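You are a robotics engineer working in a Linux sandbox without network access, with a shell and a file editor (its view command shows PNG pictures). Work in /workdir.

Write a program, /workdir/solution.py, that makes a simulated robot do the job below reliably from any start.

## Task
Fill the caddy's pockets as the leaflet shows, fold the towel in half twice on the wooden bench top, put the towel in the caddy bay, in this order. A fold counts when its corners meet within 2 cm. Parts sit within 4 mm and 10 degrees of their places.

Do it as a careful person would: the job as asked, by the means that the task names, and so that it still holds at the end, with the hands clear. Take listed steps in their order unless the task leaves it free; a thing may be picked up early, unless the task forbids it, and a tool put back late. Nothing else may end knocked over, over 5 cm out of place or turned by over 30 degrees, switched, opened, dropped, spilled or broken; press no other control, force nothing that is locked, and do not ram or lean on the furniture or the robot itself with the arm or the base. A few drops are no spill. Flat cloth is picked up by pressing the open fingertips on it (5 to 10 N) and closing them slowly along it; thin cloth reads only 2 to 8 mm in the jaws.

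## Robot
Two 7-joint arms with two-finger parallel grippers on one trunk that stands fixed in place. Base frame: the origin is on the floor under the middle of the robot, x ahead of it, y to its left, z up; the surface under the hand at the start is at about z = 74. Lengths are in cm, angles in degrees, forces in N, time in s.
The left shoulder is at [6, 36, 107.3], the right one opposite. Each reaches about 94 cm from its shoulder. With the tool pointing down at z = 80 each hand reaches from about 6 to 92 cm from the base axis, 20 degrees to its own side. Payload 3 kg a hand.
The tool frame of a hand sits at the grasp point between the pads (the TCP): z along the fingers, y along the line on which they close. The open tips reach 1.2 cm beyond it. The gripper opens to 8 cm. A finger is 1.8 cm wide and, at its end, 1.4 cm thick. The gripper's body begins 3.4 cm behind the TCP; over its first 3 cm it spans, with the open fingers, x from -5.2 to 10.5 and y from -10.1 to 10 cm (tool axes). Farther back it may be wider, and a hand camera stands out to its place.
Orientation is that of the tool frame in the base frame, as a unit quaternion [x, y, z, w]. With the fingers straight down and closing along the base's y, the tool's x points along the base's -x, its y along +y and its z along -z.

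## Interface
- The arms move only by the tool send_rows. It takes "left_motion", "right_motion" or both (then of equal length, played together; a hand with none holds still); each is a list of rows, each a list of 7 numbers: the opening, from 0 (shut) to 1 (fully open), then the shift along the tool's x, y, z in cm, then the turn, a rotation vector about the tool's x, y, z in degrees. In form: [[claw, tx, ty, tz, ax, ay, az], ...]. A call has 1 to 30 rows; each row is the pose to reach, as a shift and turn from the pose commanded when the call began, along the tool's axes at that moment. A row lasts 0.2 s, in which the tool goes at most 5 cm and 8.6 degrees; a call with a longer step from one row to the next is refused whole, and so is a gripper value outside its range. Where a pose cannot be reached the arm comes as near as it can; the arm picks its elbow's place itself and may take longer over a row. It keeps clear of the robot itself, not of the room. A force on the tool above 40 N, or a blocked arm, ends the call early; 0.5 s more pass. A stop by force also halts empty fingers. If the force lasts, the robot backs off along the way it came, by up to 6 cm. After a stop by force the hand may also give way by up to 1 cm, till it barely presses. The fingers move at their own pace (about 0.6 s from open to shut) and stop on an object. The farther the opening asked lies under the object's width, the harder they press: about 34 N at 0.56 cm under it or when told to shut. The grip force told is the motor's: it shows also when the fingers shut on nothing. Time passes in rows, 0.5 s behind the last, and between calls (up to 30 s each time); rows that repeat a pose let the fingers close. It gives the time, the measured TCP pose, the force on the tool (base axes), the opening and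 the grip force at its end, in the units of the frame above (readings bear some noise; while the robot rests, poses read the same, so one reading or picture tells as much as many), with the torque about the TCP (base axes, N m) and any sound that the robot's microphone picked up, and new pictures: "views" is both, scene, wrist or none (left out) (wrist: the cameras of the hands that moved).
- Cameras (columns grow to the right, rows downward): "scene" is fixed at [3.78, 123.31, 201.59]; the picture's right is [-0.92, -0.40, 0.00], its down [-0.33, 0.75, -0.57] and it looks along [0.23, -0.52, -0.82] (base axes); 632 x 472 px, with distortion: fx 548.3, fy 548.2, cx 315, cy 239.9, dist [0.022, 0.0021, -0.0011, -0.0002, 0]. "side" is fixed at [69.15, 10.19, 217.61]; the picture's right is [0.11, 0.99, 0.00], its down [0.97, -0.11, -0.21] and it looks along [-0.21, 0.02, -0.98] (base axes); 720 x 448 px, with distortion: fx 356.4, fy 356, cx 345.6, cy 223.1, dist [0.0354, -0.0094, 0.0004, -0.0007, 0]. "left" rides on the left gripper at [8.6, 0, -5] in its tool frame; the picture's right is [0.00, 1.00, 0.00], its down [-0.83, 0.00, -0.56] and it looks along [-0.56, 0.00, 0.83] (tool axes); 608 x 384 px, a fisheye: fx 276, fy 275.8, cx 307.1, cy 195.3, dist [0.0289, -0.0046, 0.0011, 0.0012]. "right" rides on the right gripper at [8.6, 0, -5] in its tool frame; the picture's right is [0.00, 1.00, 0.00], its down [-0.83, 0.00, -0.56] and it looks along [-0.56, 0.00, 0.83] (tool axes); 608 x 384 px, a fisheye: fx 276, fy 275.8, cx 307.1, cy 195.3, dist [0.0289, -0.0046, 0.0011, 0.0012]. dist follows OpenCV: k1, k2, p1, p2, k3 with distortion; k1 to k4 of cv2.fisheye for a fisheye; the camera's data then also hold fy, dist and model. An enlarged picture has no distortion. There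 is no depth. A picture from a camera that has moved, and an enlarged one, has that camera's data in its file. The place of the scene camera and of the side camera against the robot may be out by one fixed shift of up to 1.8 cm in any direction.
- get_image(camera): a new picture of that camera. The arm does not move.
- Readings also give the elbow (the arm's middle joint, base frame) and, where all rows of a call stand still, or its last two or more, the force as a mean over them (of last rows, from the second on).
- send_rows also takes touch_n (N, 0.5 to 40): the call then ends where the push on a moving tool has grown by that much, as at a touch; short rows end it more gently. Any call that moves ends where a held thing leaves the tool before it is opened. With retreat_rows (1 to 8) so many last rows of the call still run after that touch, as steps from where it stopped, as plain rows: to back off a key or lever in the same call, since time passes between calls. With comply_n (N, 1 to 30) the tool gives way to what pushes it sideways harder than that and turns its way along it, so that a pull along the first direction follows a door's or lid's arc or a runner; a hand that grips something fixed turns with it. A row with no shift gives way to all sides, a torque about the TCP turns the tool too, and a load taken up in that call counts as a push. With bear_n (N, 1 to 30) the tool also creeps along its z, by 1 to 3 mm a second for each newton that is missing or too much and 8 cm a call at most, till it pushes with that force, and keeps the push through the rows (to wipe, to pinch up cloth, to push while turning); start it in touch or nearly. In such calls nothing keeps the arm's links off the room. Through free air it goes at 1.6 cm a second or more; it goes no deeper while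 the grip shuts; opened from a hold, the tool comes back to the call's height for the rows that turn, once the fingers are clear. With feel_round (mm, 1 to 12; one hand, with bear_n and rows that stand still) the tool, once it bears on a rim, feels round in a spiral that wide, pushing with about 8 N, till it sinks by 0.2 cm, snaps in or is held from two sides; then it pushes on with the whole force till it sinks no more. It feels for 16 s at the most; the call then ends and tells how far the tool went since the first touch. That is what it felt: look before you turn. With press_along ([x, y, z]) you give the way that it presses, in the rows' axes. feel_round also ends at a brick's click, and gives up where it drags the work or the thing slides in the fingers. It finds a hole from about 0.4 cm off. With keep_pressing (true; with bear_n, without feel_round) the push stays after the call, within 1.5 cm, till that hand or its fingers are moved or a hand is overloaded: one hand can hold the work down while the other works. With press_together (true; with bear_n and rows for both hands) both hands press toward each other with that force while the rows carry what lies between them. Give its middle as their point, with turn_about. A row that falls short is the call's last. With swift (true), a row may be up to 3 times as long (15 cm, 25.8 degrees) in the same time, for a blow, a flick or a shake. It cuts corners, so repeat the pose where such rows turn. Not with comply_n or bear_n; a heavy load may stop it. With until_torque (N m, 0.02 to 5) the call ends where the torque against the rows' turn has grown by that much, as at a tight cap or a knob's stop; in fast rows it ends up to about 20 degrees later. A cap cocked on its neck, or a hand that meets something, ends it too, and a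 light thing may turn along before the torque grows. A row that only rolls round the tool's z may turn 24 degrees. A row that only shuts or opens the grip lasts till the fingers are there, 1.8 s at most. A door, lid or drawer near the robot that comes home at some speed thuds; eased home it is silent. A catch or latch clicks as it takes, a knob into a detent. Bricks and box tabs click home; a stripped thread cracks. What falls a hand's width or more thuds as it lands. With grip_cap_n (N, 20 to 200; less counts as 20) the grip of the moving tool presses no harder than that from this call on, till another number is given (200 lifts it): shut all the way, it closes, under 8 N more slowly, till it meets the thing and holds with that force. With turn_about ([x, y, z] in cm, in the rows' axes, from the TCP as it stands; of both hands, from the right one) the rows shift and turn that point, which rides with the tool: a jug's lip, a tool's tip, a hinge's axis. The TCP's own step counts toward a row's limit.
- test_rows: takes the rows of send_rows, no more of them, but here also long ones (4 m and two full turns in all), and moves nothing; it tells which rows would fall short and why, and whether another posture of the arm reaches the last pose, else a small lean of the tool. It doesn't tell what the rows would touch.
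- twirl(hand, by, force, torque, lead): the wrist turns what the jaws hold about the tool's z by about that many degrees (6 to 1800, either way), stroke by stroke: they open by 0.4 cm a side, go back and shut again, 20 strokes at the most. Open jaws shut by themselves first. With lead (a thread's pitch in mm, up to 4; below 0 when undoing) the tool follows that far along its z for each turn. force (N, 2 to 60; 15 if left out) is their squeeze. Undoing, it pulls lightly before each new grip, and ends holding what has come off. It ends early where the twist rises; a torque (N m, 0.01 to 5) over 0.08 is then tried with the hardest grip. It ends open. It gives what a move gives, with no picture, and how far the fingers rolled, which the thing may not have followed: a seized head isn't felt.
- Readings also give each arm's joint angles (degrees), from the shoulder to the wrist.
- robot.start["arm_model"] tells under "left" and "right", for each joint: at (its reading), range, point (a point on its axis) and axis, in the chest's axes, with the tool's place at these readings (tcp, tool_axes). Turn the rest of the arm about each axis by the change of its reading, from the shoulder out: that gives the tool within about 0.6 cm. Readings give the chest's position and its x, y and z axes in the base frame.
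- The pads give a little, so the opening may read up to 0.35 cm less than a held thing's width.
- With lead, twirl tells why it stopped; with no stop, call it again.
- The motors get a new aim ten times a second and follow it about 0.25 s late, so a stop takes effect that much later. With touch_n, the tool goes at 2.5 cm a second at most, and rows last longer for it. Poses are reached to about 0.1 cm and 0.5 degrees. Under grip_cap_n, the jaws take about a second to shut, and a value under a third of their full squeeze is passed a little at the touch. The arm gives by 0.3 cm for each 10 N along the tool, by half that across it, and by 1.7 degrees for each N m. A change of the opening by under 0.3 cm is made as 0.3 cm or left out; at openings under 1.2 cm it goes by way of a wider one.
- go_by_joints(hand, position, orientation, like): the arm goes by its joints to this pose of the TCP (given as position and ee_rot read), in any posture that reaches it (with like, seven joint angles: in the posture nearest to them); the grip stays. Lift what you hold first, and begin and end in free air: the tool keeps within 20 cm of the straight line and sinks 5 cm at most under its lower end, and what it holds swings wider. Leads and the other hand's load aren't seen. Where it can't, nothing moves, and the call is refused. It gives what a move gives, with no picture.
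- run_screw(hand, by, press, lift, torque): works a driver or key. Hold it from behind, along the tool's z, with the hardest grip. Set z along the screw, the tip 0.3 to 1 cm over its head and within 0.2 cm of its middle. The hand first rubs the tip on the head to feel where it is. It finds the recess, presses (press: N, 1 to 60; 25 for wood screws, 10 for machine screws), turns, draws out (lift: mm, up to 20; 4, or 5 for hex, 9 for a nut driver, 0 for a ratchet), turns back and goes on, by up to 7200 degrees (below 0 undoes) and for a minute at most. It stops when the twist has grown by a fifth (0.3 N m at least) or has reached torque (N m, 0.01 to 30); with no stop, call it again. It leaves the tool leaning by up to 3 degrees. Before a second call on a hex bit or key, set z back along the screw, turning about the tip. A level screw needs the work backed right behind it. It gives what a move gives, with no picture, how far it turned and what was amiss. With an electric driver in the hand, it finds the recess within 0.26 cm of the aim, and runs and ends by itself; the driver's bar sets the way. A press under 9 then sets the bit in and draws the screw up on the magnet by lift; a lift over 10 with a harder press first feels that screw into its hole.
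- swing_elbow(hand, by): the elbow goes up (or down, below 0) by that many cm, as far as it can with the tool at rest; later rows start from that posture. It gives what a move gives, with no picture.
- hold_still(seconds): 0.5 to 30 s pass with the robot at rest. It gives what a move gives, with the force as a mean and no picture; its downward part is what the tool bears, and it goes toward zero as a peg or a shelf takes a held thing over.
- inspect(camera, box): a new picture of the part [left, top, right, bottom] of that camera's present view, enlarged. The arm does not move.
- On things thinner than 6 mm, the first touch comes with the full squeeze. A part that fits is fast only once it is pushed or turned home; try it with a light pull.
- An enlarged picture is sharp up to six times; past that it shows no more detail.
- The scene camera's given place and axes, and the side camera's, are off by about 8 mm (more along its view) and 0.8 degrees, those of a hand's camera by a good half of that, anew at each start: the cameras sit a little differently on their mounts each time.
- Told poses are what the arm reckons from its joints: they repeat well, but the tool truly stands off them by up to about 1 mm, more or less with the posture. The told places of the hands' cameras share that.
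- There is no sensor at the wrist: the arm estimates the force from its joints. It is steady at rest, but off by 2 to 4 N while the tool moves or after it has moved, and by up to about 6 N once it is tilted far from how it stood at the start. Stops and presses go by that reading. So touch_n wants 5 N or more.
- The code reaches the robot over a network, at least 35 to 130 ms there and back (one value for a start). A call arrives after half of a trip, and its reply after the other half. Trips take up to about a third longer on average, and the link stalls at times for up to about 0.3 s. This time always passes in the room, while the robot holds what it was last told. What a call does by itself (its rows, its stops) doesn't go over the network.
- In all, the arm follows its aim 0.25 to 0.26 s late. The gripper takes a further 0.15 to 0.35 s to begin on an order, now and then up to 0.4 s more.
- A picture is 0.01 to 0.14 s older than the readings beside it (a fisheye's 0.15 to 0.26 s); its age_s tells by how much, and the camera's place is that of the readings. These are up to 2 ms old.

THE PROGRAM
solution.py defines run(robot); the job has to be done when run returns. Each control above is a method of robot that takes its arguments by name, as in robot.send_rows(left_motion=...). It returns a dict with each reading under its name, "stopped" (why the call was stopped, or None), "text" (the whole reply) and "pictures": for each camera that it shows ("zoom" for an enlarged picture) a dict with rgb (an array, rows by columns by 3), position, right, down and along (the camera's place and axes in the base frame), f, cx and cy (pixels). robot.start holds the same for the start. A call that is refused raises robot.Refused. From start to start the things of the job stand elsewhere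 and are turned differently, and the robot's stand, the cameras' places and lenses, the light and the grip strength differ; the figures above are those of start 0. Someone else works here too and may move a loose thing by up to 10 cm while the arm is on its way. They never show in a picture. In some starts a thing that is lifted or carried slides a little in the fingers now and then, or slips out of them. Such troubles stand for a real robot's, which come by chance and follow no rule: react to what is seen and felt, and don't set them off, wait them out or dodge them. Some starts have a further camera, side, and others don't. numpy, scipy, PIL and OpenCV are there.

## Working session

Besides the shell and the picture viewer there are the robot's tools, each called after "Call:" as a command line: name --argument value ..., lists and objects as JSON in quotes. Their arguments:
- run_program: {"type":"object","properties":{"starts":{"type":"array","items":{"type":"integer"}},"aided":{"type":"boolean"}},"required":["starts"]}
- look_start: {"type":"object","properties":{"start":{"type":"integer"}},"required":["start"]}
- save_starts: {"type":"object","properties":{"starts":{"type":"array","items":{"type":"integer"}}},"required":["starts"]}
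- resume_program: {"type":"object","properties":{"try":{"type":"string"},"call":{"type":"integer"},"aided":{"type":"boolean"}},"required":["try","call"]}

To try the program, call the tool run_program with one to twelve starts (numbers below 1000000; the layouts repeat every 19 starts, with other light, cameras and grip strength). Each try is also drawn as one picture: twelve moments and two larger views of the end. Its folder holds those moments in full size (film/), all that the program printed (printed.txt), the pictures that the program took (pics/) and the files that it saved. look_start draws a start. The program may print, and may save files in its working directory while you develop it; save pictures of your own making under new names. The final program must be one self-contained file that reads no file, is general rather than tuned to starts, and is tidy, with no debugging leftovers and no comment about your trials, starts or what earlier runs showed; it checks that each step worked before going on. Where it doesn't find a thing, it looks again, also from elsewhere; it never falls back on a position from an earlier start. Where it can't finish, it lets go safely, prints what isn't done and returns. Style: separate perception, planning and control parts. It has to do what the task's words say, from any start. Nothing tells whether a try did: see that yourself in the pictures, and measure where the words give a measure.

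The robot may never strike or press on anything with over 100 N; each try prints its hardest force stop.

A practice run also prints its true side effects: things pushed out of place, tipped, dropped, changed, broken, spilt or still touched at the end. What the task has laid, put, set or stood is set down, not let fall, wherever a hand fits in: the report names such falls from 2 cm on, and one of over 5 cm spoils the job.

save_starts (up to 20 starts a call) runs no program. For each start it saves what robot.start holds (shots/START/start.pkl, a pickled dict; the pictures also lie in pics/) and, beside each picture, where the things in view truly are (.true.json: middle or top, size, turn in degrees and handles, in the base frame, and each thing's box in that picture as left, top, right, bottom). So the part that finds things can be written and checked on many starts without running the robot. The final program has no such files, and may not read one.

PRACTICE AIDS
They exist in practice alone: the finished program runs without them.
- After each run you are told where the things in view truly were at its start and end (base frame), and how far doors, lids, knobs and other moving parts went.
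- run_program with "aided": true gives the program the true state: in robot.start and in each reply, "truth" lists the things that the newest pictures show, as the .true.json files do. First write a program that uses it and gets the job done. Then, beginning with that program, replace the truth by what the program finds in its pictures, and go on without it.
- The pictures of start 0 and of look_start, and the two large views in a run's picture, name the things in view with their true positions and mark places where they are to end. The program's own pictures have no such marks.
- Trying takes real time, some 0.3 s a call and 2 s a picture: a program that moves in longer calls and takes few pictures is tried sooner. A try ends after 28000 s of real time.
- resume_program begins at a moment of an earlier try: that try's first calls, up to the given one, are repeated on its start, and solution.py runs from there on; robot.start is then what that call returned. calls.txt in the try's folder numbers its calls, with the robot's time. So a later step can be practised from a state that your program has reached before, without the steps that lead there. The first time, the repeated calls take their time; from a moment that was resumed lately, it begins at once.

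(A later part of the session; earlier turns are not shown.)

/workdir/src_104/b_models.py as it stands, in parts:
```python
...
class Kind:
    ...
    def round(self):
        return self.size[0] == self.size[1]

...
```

Call:
run_program --starts '[100,101,102,103,104,105,106,107,108,109,110,111]'

```text
start 100: the program ran to its end; ended at 1610 s after 840 calls; force stops 0; side effects: none; picture: runs/108_start100/film.png
truly, at the start (base frame, cm): spare servo middle [42.7, -13.2, 77.2], turned -90.0 degrees; grease pot middle [38.2, -9.7, 77.6], turned 153.0 degrees; fuse case middle [37.9, -19.8, 76.8], turned 127.0 degrees; spare motor middle [48.9, -12.0, 78.5], turned 73.0 degrees; purple cell middle [62.9, -11.0, 78.6], turned -90.0 degrees; purple cell middle [62.9, -15.4, 78.6], turned -90.0 degrees; battery pack middle [58.0, -13.2, 78.7], turned -90.0 degrees; towel middle [49.2, 39.3, 76.3], its own corners [[54.3, 40.2, 74.1], [52.4, 51.7, 75.2], [55.0, 40.7, 78.5], [40.0, 29.4, 74.1]], 24% lying open; wooden bench top top [67.5, 37.0, 74.0], turned 90.0 degrees; caddy bay top [50.5, 12.9, 74.6], turned -90.0 degrees; spares board middle [50.5, -13.2, 75.2], turned -90.0 degrees; pit kit leaflet middle [82.2, 23.5, 87.3], turned -85.0 degrees; pit caddy middle [50.5, 9.0, 75.5], turned -90.0 degrees; team t-shirt middle [78.5, 60.8, 76.6], its own corners (two of the hem, then the upper outer ends) [[84.0, 63.1, 74.6], [81.4, 58.4, 74.2], [77.6, 64.2, 74.1], [78.7, 46.2, 74.7]], the middle of its top edge [74.5, 57.0, 74.2], 20% lying open
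truly, at the end (base frame, cm): spare servo middle [37.8, -0.7, 76.7], turned -91.0 degrees; grease pot middle [42.8, -0.8, 77.1], turned 64.0 degrees; fuse case middle [47.9, -0.8, 76.8], turned -91.0 degrees; spare motor middle [53.1, -0.9, 78.0], turned 59.0 degrees; purple cell middle [58.3, 1.1, 78.1], turned -115.0 degrees; purple cell middle [58.2, -2.8, 78.1], turned -98.0 degrees; battery pack middle [63.0, -0.9, 78.2], turned -91.0 degrees; towel middle [44.8, 55.4, 74.4], its own corners [[33.1, 57.3, 74.4], [35.4, 60.5, 76.7], [35.7, 62.3, 74.1], [36.9, 61.3, 75.3]], 28% lying open; wooden bench top top [67.5, 37.0, 74.0], turned 90.0 degrees; caddy bay top [50.6, 13.1, 74.6], turned -91.0 degrees; pit caddy middle [50.6, 9.1, 75.5], turned -91.0 degrees; spares board middle [50.5, -13.2, 75.2], turned -90.0 degrees; processor module middle [57.1, -52.8, 76.4], turned -90.0 degrees; pit kit leaflet middle [82.2, 23.5, 87.3], turned -85.0 degrees; cube relay middle [62.7, -51.2, 76.9], turned -90.0 degrees
Not done: the towel does not lie neatly folded in the bay.

start 101: the program ran to its end; ended at 718 s after 368 calls; force stops 1, the hardest at 40 N; side effects: none; picture: runs/108_start101/film.png
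truly, at the start (base frame, cm): spare servo middle [42.7, -13.2, 77.2], turned -90.0 degrees; grease pot middle [59.2, -13.7, 77.6], turned -150.0 degrees; fuse case middle [39.9, -21.4, 75.1], turned 18.0 degrees; spare motor middle [69.5, -22.0, 75.8], turned 43.0 degrees; purple cell middle [58.5, -8.9, 78.6], turned -13.0 degrees; purple cell middle [54.3, -17.5, 78.6], turned -76.0 degrees; battery pack middle [47.5, -12.7, 78.7], turned -95.0 degrees; towel middle [46.9, 39.3, 76.2], its own corners [[51.7, 39.5, 74.1], [49.4, 50.8, 74.1], [49.2, 47.7, 76.1], [37.5, 30.6, 74.1]], 24% lying open; wooden bench top top [67.5, 37.0, 74.0], turned 90.0 degrees; caddy bay top [50.5, 12.9, 74.6], turned -90.0 degrees; spares board middle [50.5, -13.2, 75.2], turned -90.0 degrees; pit caddy middle [50.5, 9.0, 75.5], turned -90.0 degrees; pit kit leaflet middle [77.9, 23.6, 87.3], turned -91.0 degrees
truly, at the end (base frame, cm): spare servo middle [37.9, -1.0, 76.7], turned -91.0 degrees; grease pot middle [42.8, -1.0, 77.1], turned 163.0 degrees; fuse case middle [47.8, -1.0, 76.8], turned -90.0 degrees; spare motor middle [52.9, -1.0, 78.0], turned -72.0 degrees; purple cell middle [58.3, 1.0, 78.1], turned -107.0 degrees; purple cell middle [58.2, -3.0, 78.1], turned -23.0 degrees; battery pack middle [62.9, -1.0, 78.2], turned -90.0 degrees; towel middle [49.6, 12.8, 75.0], its own corners [[59.6, 7.5, 75.7], [60.0, 8.1, 75.3], [59.5, 8.3, 75.0], [59.2, 7.3, 75.3]], 26% lying open; wooden bench top top [67.5, 37.0, 74.0], turned 90.0 degrees; caddy bay top [50.5, 12.9, 74.6], turned -90.0 degrees; pit caddy middle [50.5, 9.0, 75.5], turned -90.0 degrees; pit kit leaflet middle [77.9, 23.6, 87.3], turned -91.0 degrees; spares board middle [50.5, -13.2, 75.2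], turned -90.0 degrees; processor module middle [57.1, -52.8, 76.4], turned -90.0 degrees; cube relay middle [62.7, -51.2, 76.9], turned -90.0 degrees
Done.

start 102: the program ran to its end; ended at 719 s after 392 calls; force stops 0; side effects: none; picture: runs/108_start102/film.png
truly, at the start (base frame, cm): spare servo middle [42.7, -13.2, 77.2], turned -90.0 degrees; grease pot middle [53.1, -13.2, 77.6], turned -90.0 degrees; fuse case middle [32.6, -18.9, 75.1], turned 84.0 degrees; spare motor middle [36.4, -9.1, 78.5], turned 101.0 degrees; purple cell middle [62.9, -11.0, 78.6], turned -90.0 degrees; purple cell middle [67.8, -24.7, 75.0], turned 66.0 degrees; battery pack middle [59.1, -13.4, 78.7], turned -90.0 degrees; towel middle [51.6, 42.7, 75.9], its own corners [[55.8, 40.5, 74.1], [55.6, 52.7, 74.1], [52.4, 51.8, 74.1], [40.9, 37.0, 74.1]], 29% lying open; wooden bench top top [67.5, 37.0, 74.0], turned 90.0 degrees; caddy bay top [50.5, 13.0, 74.6], turned -90.0 degrees; spares board middle [50.5, -13.2, 75.2], turned -90.0 degrees; pit caddy middle [50.5, 9.0, 75.5], turned -90.0 degrees; pit kit leaflet middle [81.6, 22.0, 87.3], turned -81.0 degrees
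truly, at the end (base frame, cm): spare servo middle [38.0, -1.0, 76.7], turned -90.0 degrees; grease pot middle [42.7, -0.9, 77.1], turned -138.0 degrees; fuse case middle [47.7, -0.9, 76.8], turned -89.0 degrees; spare motor middle [53.1, -0.9, 78.0], turned 41.0 degrees; purple cell middle [58.3, 1.0, 78.1], turned -130.0 degrees; purple cell middle [58.3, -2.9, 78.1], turned 21.0 degrees; battery pack middle [62.9, -1.0, 78.2], turned -89.0 degrees; towel middle [49.5, 12.6, 74.9], its own corners [[59.3, 6.9, 75.4], [59.8, 7.1, 75.3], [59.4, 7.5, 75.0], [59.0, 6.9, 74.9]], 27% lying open; wooden bench top top [67.5, 37.0, 74.0], turned 90.0 degrees; caddy bay top [50.5, 13.0, 74.6], turned -90.0 degrees; pit caddy middle [50.5, 9.0, 75.5], turned -90.0 degrees; spares board middle [50.5, -13.2, 75.2], turned -90.0 degrees; pit kit leaflet middle [81.6, 22.0, 87.3], turned -81.0 degrees; processor module middle [57.1, -52.8, 76.4], turned -90.0 degrees; cube relay middle [62.7, -51.1, 76.9], turned -90.0 degrees
Done.

start 103: the program ran to its end; ended at 1250 s after 657 calls; force stops 0; side effects: none; picture: runs/108_start103/film.png
truly, at the start (base frame, cm): spare servo middle [42.7, -23.2, 77.2], turned -90.0 degrees; grease pot middle [53.1, -23.2, 77.6], turned -90.0 degrees; fuse case middle [38.1, -23.2, 77.3], turned -90.0 degrees; spare motor middle [47.7, -23.2, 78.5], turned -90.0 degrees; purple cell middle [62.9, -21.0, 78.6], turned -90.0 degrees; purple cell middle [53.6, -19.1, 78.6], turned 79.0 degrees; battery pack middle [59.0, -27.6, 78.7], turned 101.0 degrees; towel middle [52.0, 27.7, 76.4], its own corners [[56.3, 28.9, 74.1], [53.9, 37.5, 77.1], [54.2, 24.8, 80.7], [42.1, 21.7, 74.1]], 24% lying open; wooden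 bench top top [67.5, 27.0, 74.0], turned 90.0 degrees; caddy bay top [50.5, 3.0, 74.6], turned -90.0 degrees; spares board middle [50.5, -23.2, 75.2], turned -90.0 degrees; pit kit leaflet middle [79.2, 14.2, 87.3], turned -90.0 degrees; pit caddy middle [50.5, -1.0, 75.5], turned -90.0 degrees
truly, at the end (base frame, cm): spare servo middle [38.0, -11.0, 76.7], turned -89.0 degrees; grease pot middle [42.8, -11.0, 77.1], turned -123.0 degrees; fuse case middle [47.8, -11.0, 76.8], turned -90.0 degrees; spare motor middle [53.1, -10.9, 78.0], turned -83.0 degrees; purple cell middle [58.2, -13.0, 78.1], turned -78.0 degrees; purple cell middle [58.3, -9.0, 78.1], turned 48.0 degrees; battery pack middle [63.0, -10.9, 78.2], turned -89.0 degrees; towel middle [49.8, 2.7, 75.0], its own corners [[59.9, -2.7, 75.4], [59.9, -2.3, 75.3], [60.0, -2.7, 74.8], [59.2, -3.6, 74.8]], 27% lying open; wooden bench top top [67.5, 27.0, 74.0], turned 90.0 degrees; caddy bay top [50.5, 3.0, 74.6], turned -90.0 degrees; pit caddy middle [50.5, -1.0, 75.5], turned -90.0 degrees; pit kit leaflet middle [79.2, 14.2, 87.3], turned -90.0 degrees; spares board middle [50.5, -23.2, 75.2], turned -90.0 degrees; processor module middle [57.1, -62.8, 76.4], turned -90.0 degrees; cube relay middle [62.7, -61.1, 76.9], turned -90.0 degrees
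Done.

start 104: the program ran to its end; ended at 1098 s after 602 calls; force stops 0; side effects: none; picture: runs/108_start104/film.png
truly, at the start (base frame, cm): spare servo middle [42.7, -3.2, 77.2], turned -90.0 degrees; grease pot middle [53.1, -3.2, 77.6], turned -90.0 degrees; fuse case middle [38.1, -3.2, 77.3], turned -90.0 degrees; spare motor middle [47.7, -3.2, 78.5], turned -90.0 degrees; purple cell middle [54.4, 3.9, 77.5], turned 73.0 degrees; purple cell middle [49.1, -11.2, 75.0], turned -1.0 degrees; battery pack middle [68.1, -12.8, 75.0], turned -156.0 degrees; towel middle [52.2, 48.5, 76.1], its own corners [[57.4, 46.6, 74.1], [57.3, 59.9, 77.2], [48.6, 55.7, 74.1], [42.9, 38.4, 74.1]], 27% lying open; wooden bench top top [67.5, 47.0, 74.0], turned 90.0 degrees; caddy bay top [50.5, 23.0, 74.6], turned -90.0 degrees; spares board middle [50.5, -3.2, 75.2], turned -90.0 degrees; pit caddy middle [50.5, 19.0, 75.5], turned -90.0 degrees; pit kit leaflet middle [79.4, 30.6, 87.3], turned -93.0 degrees
truly, at the end (base frame, cm): spare servo middle [37.9, 9.0, 76.7], turned -90.0 degrees; grease pot middle [42.8, 9.0, 77.1], turned -141.0 degrees; fuse case middle [47.9, 9.1, 76.8], turned -90.0 degrees; spare motor middle [53.1, 9.1, 78.0], turned -93.0 degrees; purple cell middle [58.3, 11.1, 78.1], turned -18.0 degrees; purple cell middle [58.3, 7.3, 78.1], turned 28.0 degrees; battery pack middle [63.0, 9.2, 78.2], turned -90.0 degrees; towel middle [50.6, 22.9, 75.0], its own corners [[60.2, 17.0, 74.7], [60.6, 18.3, 75.4], [61.1, 18.4, 75.7], [60.5, 17.8, 75.6]], 27% lying open; wooden bench top top [67.5, 47.0, 74.0], turned 90.0 degrees; caddy bay top [50.5, 23.0, 74.6], turned -90.0 degrees; pit caddy middle [50.6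, 19.1, 75.5], turned -90.0 degrees; pit kit leaflet middle [79.4, 30.6, 87.3], turned -93.0 degrees; spares board middle [50.5, -3.2, 75.2], turned -90.0 degrees; processor module middle [57.1, -42.8, 76.4], turned -90.0 degrees; cube relay middle [62.7, -41.1, 76.9], turned -90.0 degrees
Done.

start 105: the program ran to its end; ended at 1510 s after 802 calls; force stops 1, the hardest at 40 N; side effects: none; picture: runs/108_start105/film.png
truly, at the start (base frame, cm): spare servo middle [43.5, -20.9, 75.0], turned 11.0 degrees; grease pot middle [55.8, -21.7, 75.6], turned -1.0 degrees; fuse case middle [36.2, -15.5, 77.3], turned 76.0 degrees; spare motor middle [47.7, -13.2, 78.5], turned -90.0 degrees; purple cell middle [51.6, -6.1, 77.5], turned -112.0 degrees; purple cell middle [62.9, -15.4, 78.6], turned -90.0 degrees; battery pack middle [58.0, -13.2, 78.7], turned -90.0 degrees; towel middle [47.7, 41.5, 76.1], its own corners [[51.8, 41.7, 74.1], [51.8, 52.9, 74.1], [53.7, 45.0, 77.9], [45.4, 34.4, 75.9]], 24% lying open; wooden bench top top [67.5, 37.0, 74.0], turned 90.0 degrees; caddy bay top [50.5, 13.0, 74.6], turned -90.0 degrees; spares board middle [50.5, -13.2, 75.2], turned -90.0 degrees; pit caddy middle [50.5, 9.1, 75.5], turned -90.0 degrees; pit kit leaflet middle [83.1, 22.3, 87.3], turned -98.0 degrees
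truly, at the end (base frame, cm): spare servo middle [37.9, -0.8, 76.7], turned -90.0 degrees; grease pot middle [42.7, -1.0, 77.1], turned -117.0 degrees; fuse case middle [47.8, -0.8, 76.8], turned -89.0 degrees; spare motor middle [53.1, -0.9, 78.0], turned -130.0 degrees; purple cell middle [58.2, -2.9, 78.1], turned -166.0 degrees; purple cell middle [58.2, 1.1, 78.1], turned -158.0 degrees; battery pack middle [62.9, -1.0, 78.2], turned -91.0 degrees; towel middle [49.2, 12.3, 75.0], its own corners [[59.3, 7.0, 74.7], [59.4, 8.1, 74.8], [60.0, 7.8, 75.0], [59.7, 7.6, 75.4]], 26% lying open; wooden bench top top [67.5, 37.0, 74.0], turned 90.0 degrees; caddy bay top [50.5, 13.0, 74.6], turned -90.0 degrees; pit caddy middle [50.5, 9.1, 75.5], turned -90.0 degrees; spares board middle [50.5, -13.2, 75.2], turned -90.0 degrees; pit kit leaflet middle [83.1, 22.3, 87.3], turned -98.0 degrees; processor module middle [57.1, -52.8, 76.4], turned -90.0 degrees; cube relay middle [62.7, -51.1, 76.9], turned -90.0 degrees
Done.

start 106: the program ran to its end; ended at 2017 s after 1159 calls; force stops 1, the hardest at 40 N; side effects: none; picture: runs/108_start106/film.png
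truly, at the start (base frame, cm): spare servo middle [42.5, -15.3, 77.2], turned -111.0 degrees; grease pot middle [53.1, -13.2, 77.6], turned -90.0 degrees; fuse case middle [36.4, -11.2, 77.3], turned 123.0 degrees; spare motor middle [49.6, -23.7, 75.8], turned 175.0 degrees; purple cell middle [62.9, -11.0, 78.6], turned -90.0 degrees; purple cell middle [48.1, -9.1, 78.6], turned -145.0 degrees; battery pack middle [58.0, -13.2, 78.7], turned -90.0 degrees; towel middle [52.4, 38.2, 76.0], its own corners [[57.0, 38.3, 74.1], [63.3, 45.2, 76.3], [51.5, 47.0, 76.0], [42.3, 31.0, 74.1]], 28% lying open; wooden bench top top [67.5, 37.0, 74.0], turned 90.0 degrees; caddy bay top [50.5, 12.9, 74.6], turned -90.0 degrees; spares board middle [50.5, -13.2, 75.2], turned -90.0 degrees; pit caddy middle [50.5, 9.0, 75.5], turned -90.0 degrees; pit kit leaflet middle [79.0, 23.9, 87.3], turned -86.0 degrees
truly, at the end (base frame, cm): spare servo middle [38.1, -0.8, 76.7], turned -92.0 degrees; grease pot middle [42.9, -0.8, 77.1], turned -134.0 degrees; fuse case middle [47.9, -0.9, 76.8], turned -91.0 degrees; spare motor middle [53.2, -0.9, 78.0], turned 87.0 degrees; purple cell middle [58.5, 0.9, 78.1], turned -134.0 degrees; purple cell middle [58.4, -2.9, 78.1], turned -151.0 degrees; battery pack middle [63.1, -1.0, 78.2], turned -90.0 degrees; towel middle [49.2, 46.5, 74.2], its own corners [[62.3, 62.7, 75.7], [37.6, 66.2, 74.1], [36.4, 27.6, 74.8], [63.3, 28.1, 74.1]], 92% lying open; wooden bench top top [67.5, 37.0, 74.0], turned 90.0 degrees; caddy bay top [50.9, 13.1, 74.6], turned -91.0 degrees; spares board middle [50.5, -13.2, 75.2], turned -90.0 degrees; pit caddy middle [50.8, 9.1, 75.5], turned -91.0 degrees; folded team t-shirt middle [49.0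, 77.7, 77.1], turned -89.0 degrees
Stopped: it takes too long.
Not done: the towel does not lie neatly folded in the bay.

start 107: the program ran to its end; ended at 619 s after 329 calls; force stops 1, the hardest at 40 N; side effects: none; picture: runs/108_start107/film.png
truly, at the start (base frame, cm): spare servo middle [39.8, -6.8, 76.4], turned -180.0 degrees; grease pot middle [53.1, -13.2, 77.6], turned -90.0 degrees; fuse case middle [35.8, -16.2, 77.3], turned 150.0 degrees; spare motor middle [42.5, -14.8, 78.5], turned -131.0 degrees; purple cell middle [62.9, -11.0, 78.6], turned -90.0 degrees; purple cell middle [62.9, -15.4, 78.6], turned -90.0 degrees; battery pack middle [58.0, -13.2, 78.7], turned -90.0 degrees; towel middle [48.8, 39.6, 76.0], its own corners [[53.9, 40.0, 74.1], [57.4, 47.2, 76.4], [52.7, 42.4, 78.2], [37.4, 31.2, 74.1]], 25% lying open; wooden bench top top [67.5, 37.0, 74.0], turned 90.0 degrees; caddy bay top [50.5, 13.0, 74.6], turned -90.0 degrees; spares board middle [50.5, -13.2, 75.2], turned -90.0 degrees; pit caddy middle [50.5, 9.0, 75.5], turned -90.0 degrees; pit kit leaflet middle [79.9, 21.7, 87.3], turned -88.0 degrees
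truly, at the end (base frame, cm): spare servo middle [37.9, -0.6, 76.7], turned -91.0 degrees; grease pot middle [42.7, -0.7, 77.1], turned -130.0 degrees; fuse case middle [47.7, -0.8, 76.8], turned -91.0 degrees; spare motor middle [53.0, -0.8, 78.0], turned -167.0 degrees; purple cell middle [58.2, 1.1, 78.1], turned -168.0 degrees; purple cell middle [58.1, -2.8, 78.1], turned -35.0 degrees; battery pack middle [62.9, -0.9, 78.2], turned -91.0 degrees; towel middle [50.4, 13.0, 75.0], its own corners [[59.9, 6.9, 75.3], [60.2, 7.1, 75.2], [60.1, 7.7, 75.0], [59.9, 7.0, 75.1]], 26% lying open; wooden bench top top [67.5, 37.0, 74.0], turned 90.0 degrees; caddy bay top [50.7, 13.1, 74.6], turned -91.0 degrees; pit caddy middle [50.6, 9.2, 75.5], turned -91.0 degrees; pit kit leaflet middle [79.9, 21.7, 87.3], turned -88.0 degrees; spares board middle [50.5, -13.2, 75.2], turned -90.0 degrees; processor module middle [57.1, -52.8, 76.4], turned -90.0 degrees; cube relay middle [62.7, -51.1, 76.9], turned -90.0 degrees
Done.

start 108: the program ran to its end; ended at 629 s after 338 calls; force stops 0; side effects: none; picture: runs/108_start108/film.png
truly, at the start (base frame, cm): spare servo middle [42.5, -12.8, 77.2], turned -92.0 degrees; grease pot middle [52.9, -13.2, 77.6], turned -92.0 degrees; fuse case middle [37.8, -10.3, 77.3], turned -15.0 degrees; spare motor middle [47.5, -13.0, 78.5], turned -92.0 degrees; purple cell middle [62.8, -11.3, 78.6], turned -92.0 degrees; purple cell middle [47.1, -17.2, 78.6], turned 81.0 degrees; battery pack middle [59.5, -23.0, 75.0], turned -15.0 degrees; towel middle [50.4, 42.2, 76.0], its own corners [[55.4, 40.7, 74.1], [54.8, 53.3, 75.1], [52.4, 50.8, 74.1], [38.9, 32.9, 74.1]], 29% lying open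; wooden bench top top [67.5, 37.0, 74.0], turned 90.0 degrees; caddy bay top [50.5, 13.0, 74.6], turned -90.0 degrees; spares board middle [50.3, -13.1, 75.2], turned -92.0 degrees; pit caddy middle [50.5, 9.0, 75.5], turned -90.0 degrees; pit kit leaflet middle [80.8, 21.0, 87.3], turned -93.0 degrees; team t-shirt middle [78.5, 60.8, 76.6], its own corners (two of the hem, then the upper outer ends) [[84.0, 63.1, 74.6], [81.4, 58.5, 74.2], [77.6, 64.2, 74.1], [78.6, 46.2, 74.7]], the middle of its top edge [74.5, 57.0, 74.2], 20% lying open
truly, at the end (base frame, cm): spare servo middle [38.0, -1.0, 76.7], turned -90.0 degrees; grease pot middle [42.8, -1.1, 77.1], turned -142.0 degrees; fuse case middle [47.8, -1.1, 76.8], turned -90.0 degrees; spare motor middle [53.1, -1.0, 78.0], turned -83.0 degrees; purple cell middle [58.3, 1.0, 78.1], turned -149.0 degrees; purple cell middle [58.2, -2.9, 78.1], turned 79.0 degrees; battery pack middle [63.0, -0.9, 78.2], turned -90.0 degrees; towel middle [49.9, 12.9, 74.9], its own corners [[59.6, 7.3, 75.3], [60.1, 7.5, 75.2], [59.9, 7.6, 75.0], [59.5, 7.0, 74.7]], 27% lying open; wooden bench top top [67.5, 37.0, 74.0], turned 90.0 degrees; caddy bay top [50.5, 13.0, 74.6], turned -90.0 degrees; pit caddy middle [50.5, 9.0, 75.5], turned -90.0 degrees; pit kit leaflet middle [80.8, 21.0, 87.3], turned -93.0 degrees; spares board middle [50.3, -13.1, 75.2], turned -92.0 degrees; processor module middle [57.1, -52.8, 76.4], turned -90.0 degrees; cube relay middle [62.7, -51.1, 76.9], turned -90.0 degrees
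Done.

start 109: the program ran to its end; ended at 601 s after 328 calls; force stops 0; side effects: none; picture: runs/108_start109/film.png
truly, at the start (base frame, cm): spare servo middle [42.7, -23.8, 77.2], turned -91.0 degrees; grease pot middle [53.1, -23.9, 77.6], turned -91.0 degrees; fuse case middle [36.7, -25.1, 77.3], turned -69.0 degrees; spare motor middle [47.7, -23.9, 78.5], turned -91.0 degrees; purple cell middle [62.9, -21.9, 78.6], turned -91.0 degrees; purple cell middle [50.7, -16.5, 77.2], turned -118.0 degrees; battery pack middle [58.0, -24.0, 78.7], turned -91.0 degrees; towel middle [57.1, 34.0, 75.8], its own corners [[62.0, 33.4, 74.1], [65.2, 42.5, 77.4], [55.6, 47.1, 74.1], [43.9, 26.6, 74.1]], 31% lying open; wooden bench top top [67.5, 27.0, 74.0], turned 90.0 degrees; caddy bay top [50.5, 3.0, 74.6], turned -90.0 degrees; spares board middle [50.5, -23.9, 75.2], turned -91.0 degrees; pit caddy middle [50.5, -0.9, 75.5], turned -90.0 degrees; pit kit leaflet middle [84.4, 12.8, 87.3], turned -86.0 degrees
truly, at the end (base frame, cm): spare servo middle [38.0, -10.8, 76.7], turned -91.0 degrees; grease pot middle [42.8, -10.8, 77.1], turned -119.0 degrees; fuse case middle [47.8, -10.9, 76.8], turned -91.0 degrees; spare motor middle [53.1, -10.9, 78.0], turned -88.0 degrees; purple cell middle [58.3, -9.0, 78.1], turned -173.0 degrees; purple cell middle [58.3, -12.9, 78.1], turned -138.0 degrees; battery pack middle [63.0, -11.0, 78.2], turned -91.0 degrees; towel middle [50.5, 3.1, 75.0], its own corners [[60.2, -2.9, 75.7], [60.3, -2.5, 75.5], [60.0, -2.7, 75.4], [59.8, -3.1, 75.4]], 27% lying open; wooden bench top top [67.5, 27.0, 74.0], turned 90.0 degrees; caddy bay top [50.7, 3.0, 74.6], turned -91.0 degrees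; pit caddy middle [50.7, -0.9, 75.5], turned -91.0 degrees; spares board middle [50.5, -23.9, 75.2], turned -91.0 degrees; pit kit leaflet middle [84.4, 12.8, 87.3], turned -86.0 degrees; processor module middle [57.1, -62.8, 76.4], turned -90.0 degrees; cube relay middle [62.7, -61.2, 76.9], turned -90.0 degrees
Done.

start 110: the program ran to its end; ended at 2039 s after 1067 calls; force stops 2, the hardest at 40 N; side effects: none; picture: runs/108_start110/film.png
truly, at the start (base frame, cm): spare servo middle [42.0, -15.2, 77.2], turned 78.0 degrees; grease pot middle [53.1, -13.2, 77.6], turned -90.0 degrees; fuse case middle [35.4, -19.8, 76.8], turned -119.0 degrees; spare motor middle [47.7, -13.2, 78.5], turned -90.0 degrees; purple cell middle [37.4, -9.1, 78.6], turned -129.0 degrees; purple cell middle [62.9, -15.4, 78.6], turned -90.0 degrees; battery pack middle [58.0, -13.2, 78.7], turned -90.0 degrees; towel middle [54.5, 44.0, 76.0], its own corners [[58.8, 43.9, 74.1], [58.8, 53.7, 77.3], [55.2, 56.3, 74.1], [43.0, 34.8, 74.1]], 31% lying open; wooden bench top top [67.5, 37.0, 74.0], turned 90.0 degrees; caddy bay top [50.5, 12.9, 74.6], turned -90.0 degrees; spares board middle [50.5, -13.2, 75.2], turned -90.0 degrees; pit caddy middle [50.5, 9.0, 75.5], turned -90.0 degrees; pit kit leaflet middle [83.6, 21.5, 87.3], turned -94.0 degrees; team t-shirt middle [78.5, 60.8, 76.6], its own corners (two of the hem, then the upper outer ends) [[84.0, 63.1, 74.6], [81.4, 58.4, 74.2], [77.6, 64.2, 74.1], [78.7, 46.2, 74.7]], the middle of its top edge [74.5, 57.0, 74.2], 20% lying open
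truly, at the end (base frame, cm): spare servo middle [37.9, -0.9, 76.7], turned -90.0 degrees; grease pot middle [42.8, -0.9, 77.1], turned -119.0 degrees; fuse case middle [47.7, -1.1, 76.8], turned -90.0 degrees; spare motor middle [53.1, -0.9, 78.0], turned -97.0 degrees; purple cell middle [58.1, -2.9, 78.1], turned 161.0 degrees; purple cell middle [58.3, 1.0, 78.1], turned -147.0 degrees; battery pack middle [62.9, -1.0, 78.2], turned -90.0 degrees; towel middle [44.4, 12.5, 76.5], its own corners [[45.7, 21.1, 75.6], [48.2, 18.8, 78.7], [45.3, 18.3, 74.7], [46.0, 14.0, 74.7]], 21% lying open; wooden bench top top [67.5, 37.0, 74.0], turned 90.0 degrees; caddy bay top [50.5, 13.0, 74.6], turned -90.0 degrees; pit caddy middle [50.5, 9.0, 75.5], turned -90.0 degrees; spares board middle [50.5, -13.2, 75.2], turned -90.0 degrees; pit kit leaflet middle [83.6, 21.5, 87.3], turned -94.0 degrees
Stopped: it takes too long.
Not done: the towel does not lie neatly folded in the bay.

start 111: the program ran to its end; ended at 695 s after 353 calls; force stops 2, the hardest at 40 N; side effects: none; picture: runs/108_start111/film.png
truly, at the start (base frame, cm): spare servo middle [42.7, -13.2, 77.2], turned -90.0 degrees; grease pot middle [53.1, -13.2, 77.6], turned -90.0 degrees; fuse case middle [36.6, -11.4, 77.3], turned 65.0 degrees; spare motor middle [47.1, -15.7, 78.5], turned 93.0 degrees; purple cell middle [62.9, -11.0, 78.6], turned -90.0 degrees; purple cell middle [55.2, -21.2, 75.0], turned 1.0 degrees; battery pack middle [53.0, -9.0, 78.7], turned -176.0 degrees; towel middle [46.1, 39.3, 76.0], its own corners [[50.5, 39.7, 74.1], [49.5, 50.4, 74.1], [42.7, 51.4, 74.1], [37.3, 29.9, 74.2]], 28% lying open; wooden bench top top [67.5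, 37.0, 74.0], turned 90.0 degrees; caddy bay top [50.5, 13.0, 74.6], turned -90.0 degrees; spares board middle [50.5, -13.2, 75.2], turned -90.0 degrees; pit caddy middle [50.5, 9.0, 75.5], turned -90.0 degrees; pit kit leaflet middle [81.2, 23.6, 87.3], turned -86.0 degrees; cube relay middle [62.7, -51.1, 76.9], turned -90.0 degrees; driver module middle [68.3, -51.3, 76.6], turned -90.0 degrees; green fuse middle [73.9, -50.7, 76.7], turned -90.0 degrees
truly, at the end (base frame, cm): spare servo middle [37.9, -1.0, 76.7], turned -90.0 degrees; grease pot middle [42.8, -1.1, 77.1], turned -134.0 degrees; fuse case middle [47.8, -1.1, 76.8], turned -90.0 degrees; spare motor middle [53.1, -1.1, 78.0], turned 105.0 degrees; purple cell middle [58.3, 0.7, 78.1], turned -144.0 degrees; purple cell middle [58.2, -3.1, 78.1], turned -110.0 degrees; battery pack middle [63.0, -1.1, 78.2], turned -90.0 degrees; towel middle [48.8, 12.8, 75.0], its own corners [[58.8, 7.4, 75.5], [59.1, 7.8, 75.4], [58.6, 7.8, 75.1], [58.3, 6.9, 75.0]], 27% lying open; wooden bench top top [67.5, 37.0, 74.0], turned 90.0 degrees; caddy bay top [50.6, 12.8, 74.6], turned -90.0 degrees; pit caddy middle [50.6, 8.9, 75.5], turned -90.0 degrees; spares board middle [50.5, -13.2, 75.2], turned -90.0 degrees; pit kit leaflet middle [81.2, 23.6, 87.3], turned -86.0 degrees; processor module middle [57.1, -52.8, 76.4], turned -90.0 degrees; cube relay middle [62.7, -51.1, 76.9], turned -90.0 degrees
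Done.
```

```bash
cd /workdir; python - <<'EOF'
import numpy as np, itertools
C={101:[[59.6,7.5,75.7],[60.0,8.1,75.3],[59.5,8.3,75.0],[59.2,7.3,75.3]],102:[[59.3,6.9,75.4],[59.8,7.1,75.3],[59.4,7.5,75.0],[59.0,6.9,74.9]],103:[[59.9,-2.7,75.4],[59.9,-2.3,75.3],[60.0,-2.7,74.8],[59.2,-3.6,74.8]],104:[[60.2,17.0,74.7],[60.6,18.3,75.4],[61.1,18.4,75.7],[60.5,17.8,75.6]],105:[[59.3,7.0,74.7],[59.4,8.1,74.8],[60.0,7.8,75.0],[59.7,7.6,75.4]],107:[[59.9,6.9,75.3],[60.2,7.1,75.2],[60.1,7.7,75.0],[59.9,7.0,75.1]],108:[[59.6,7.3,75.3],[60.1,7.5,75.2],[59.9,7.6,75.0],[59.5,7.0,74.7]],109:[[60.2,-2.9,75.7],[60.3,-2.5,75.5],[60.0,-2.7,75.4],[59.8,-3.1,75.4]],111:[[58.8,7.4,75.5],[59.1,7.8,75.4],[58.6,7.8,75.1],[58.3,6.9,75.0]]}
for k,c in C.items(): print(k,round(max(np.linalg.norm(np.subtract(a,b)) for a,b in itertools.combinations(c,2)),2))
EOF
for s in 100 106 110; do ls runs/108_start$s/pics | wc -l; done; ls runs/108_start100/pics | tail -6; tail -3 runs/108_start100/calls.txt; cat mont.py; cat runs/108_start100/pics/$(ls runs/108_start100/pics | grep json | tail -1) | head -c 600
```

```text
101 1.13
102 0.92
103 1.56
104 1.94
105 1.11
107 0.88
108 0.93
109 0.79
111 1.27
384
496
504
896_left.json
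896_left.png
898_left.json
898_left.png
900_left.json
900_left.png
838 1606.0 s get_image
839 1610.3 s send_rows
840 1610.4 s get_image
import sys,glob
from PIL import Image, ImageDraw
def mont(files,out,n=3,w=600,rot=0,label=True):
    ims=[]
    for f in files:
        im=Image.open(f).convert('RGB') if isinstance(f,str) else Image.fromarray(f)
        if rot: im=im.rotate(rot,expand=True)
        im=im.resize((w,int(im.height*w/im.width)),Image.LANCZOS)
        if label and isinstance(f,str): ImageDraw.Draw(im).text((3,3),f.split('/')[-1][:-4],fill=(255,0,255),font_size=16)
        ims.append(im)
    h=max(i.height for i in ims); m=(len(ims)+n-1)//n
    M=Image.new('RGB',(w*min(n,len(ims)),h*m))
    for i,im in enumerate(ims): M.paste(im,((i%n)*w,(i//n)*h))
    M.save(out,quality=90)
if __name__=='__main__':
    mont(sys.argv[5:],sys.argv[1],int(sys.argv[2]),int(sys.argv[3]),int(sys.argv[4]))
{"position": [37.89, 11.2, 109.76], "right": [0.0007, 1.0, 0.0008], "down": [0.9378, -0.0009, 0.3473], "along": [0.3473, 0.0005, -0.9378], "f": 276.0, "cx": 307.1, "cy": 195.3, "fy": 275.8, "dist": [0.0289, -0.0046, 0.0011, 0.0012], "model": "fisheye", "age_s": 0.201}
```

View /workdir/runs/108_start100/film.png

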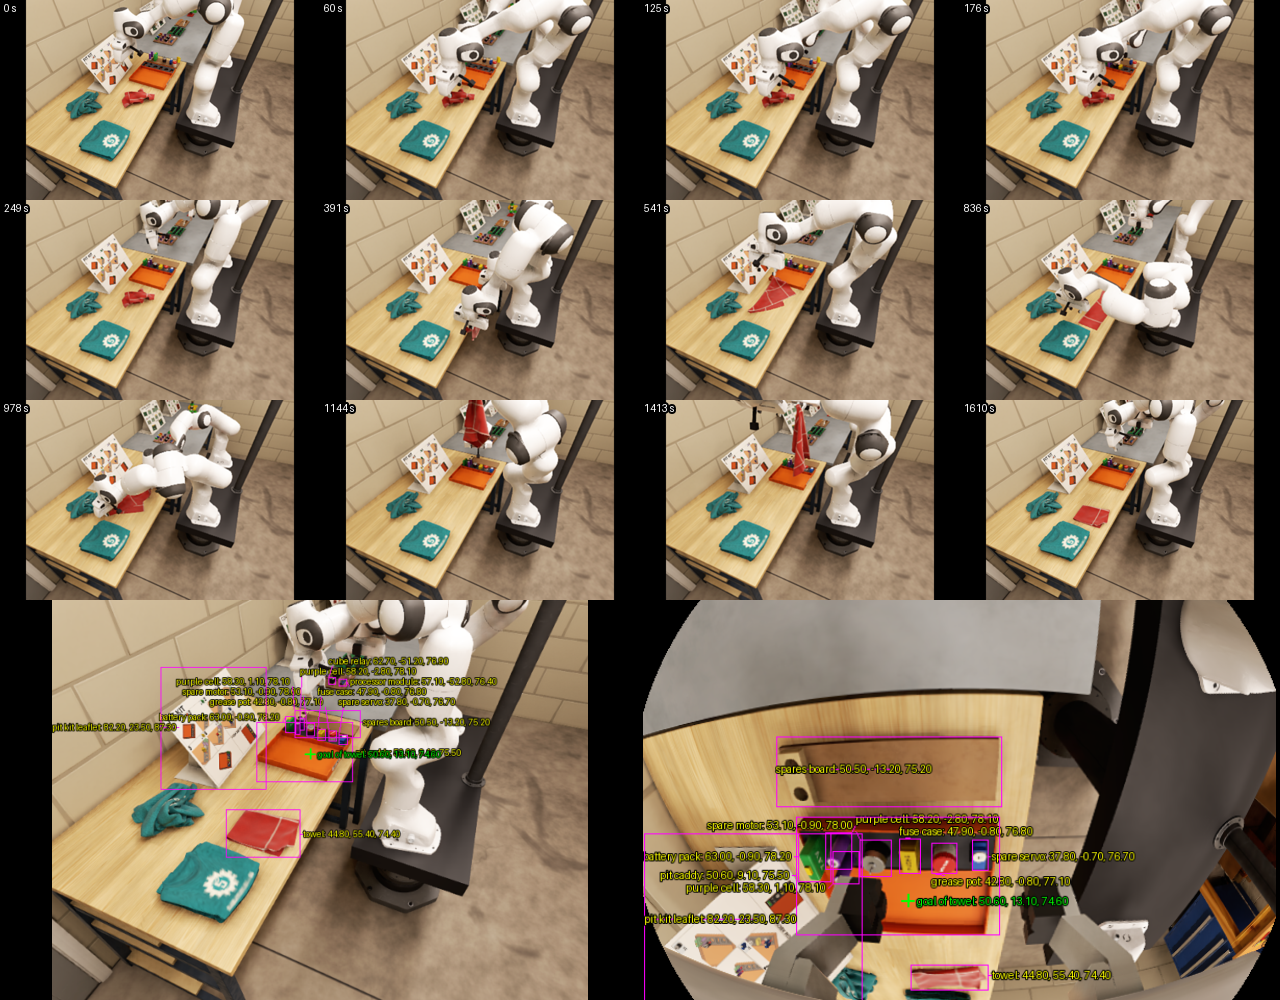

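```bash
cd /workdir; cmp solution.py solution_108.py && echo same; wc -l solution.py; grep -n "TIME_LIMIT" solution.py; ls runs | tail -15; for s in 100 106 110; do echo == $s; cat runs/108_start$s/printed.txt | tail -5; done
```

```text
same
2715 solution.py
1683:TIME_LIMIT = 2000.0     # seconds after which the job is given up
1805:        if self.reply['time_s'] > TIME_LIMIT:
105_start1139
106_start1124
107_start1121
108_start100
108_start101
108_start102
108_start103
108_start104
108_start105
108_start106
108_start107
108_start108
108_start109
108_start110
108_start111
== 100
Not done: the towel does not lie neatly folded in the bay.
== 106
Stopped: it takes too long.
Not done: the towel does not lie neatly folded in the bay.
== 110
Stopped: it takes too long.
Not done: the towel does not lie neatly folded in the bay.
```

View /workdir/runs/108_start106/film.png

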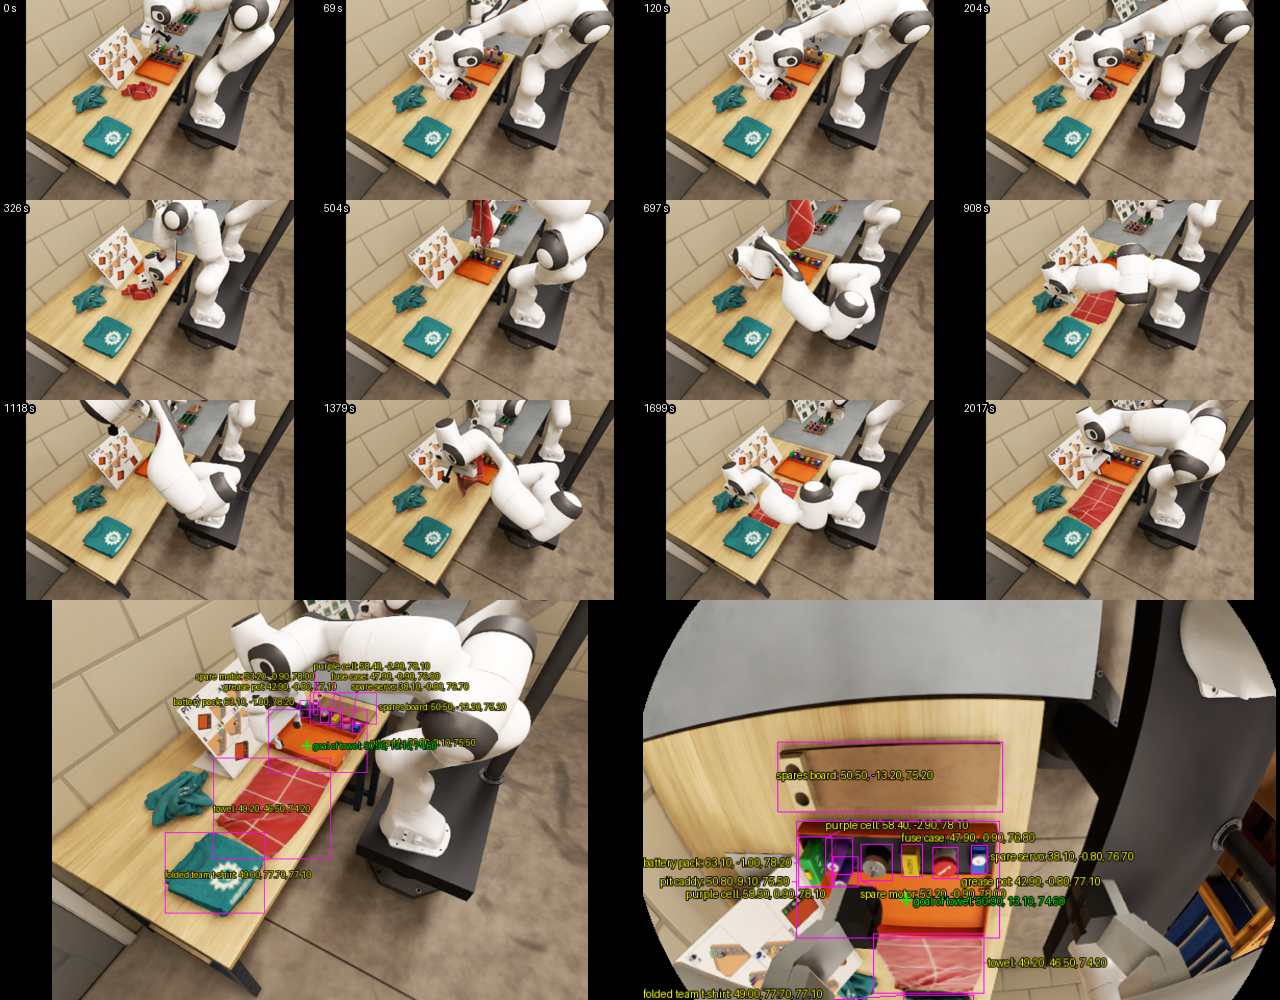

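View /workdir/runs/108_start110/film.png

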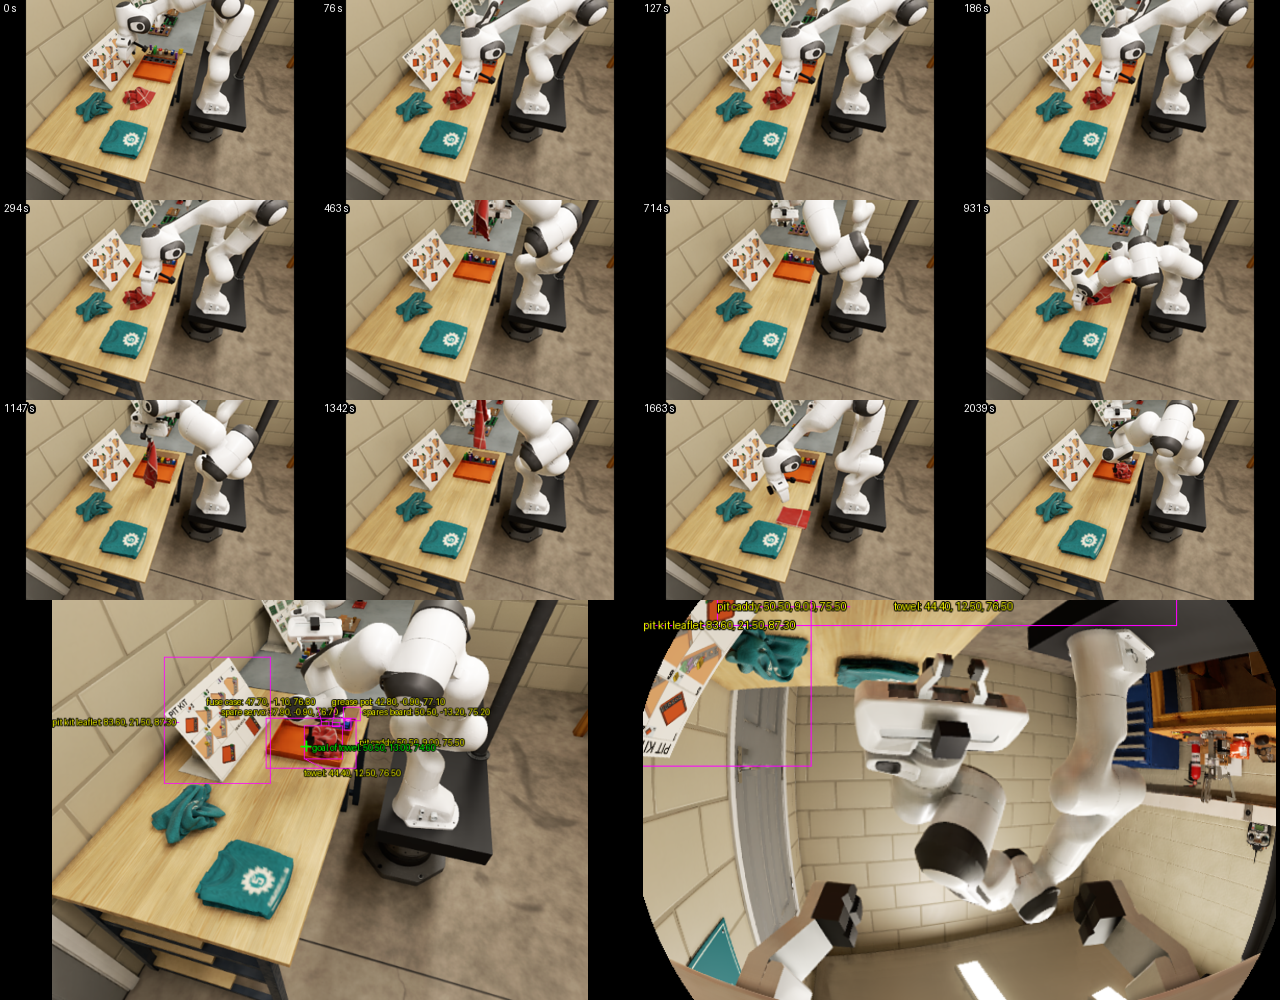

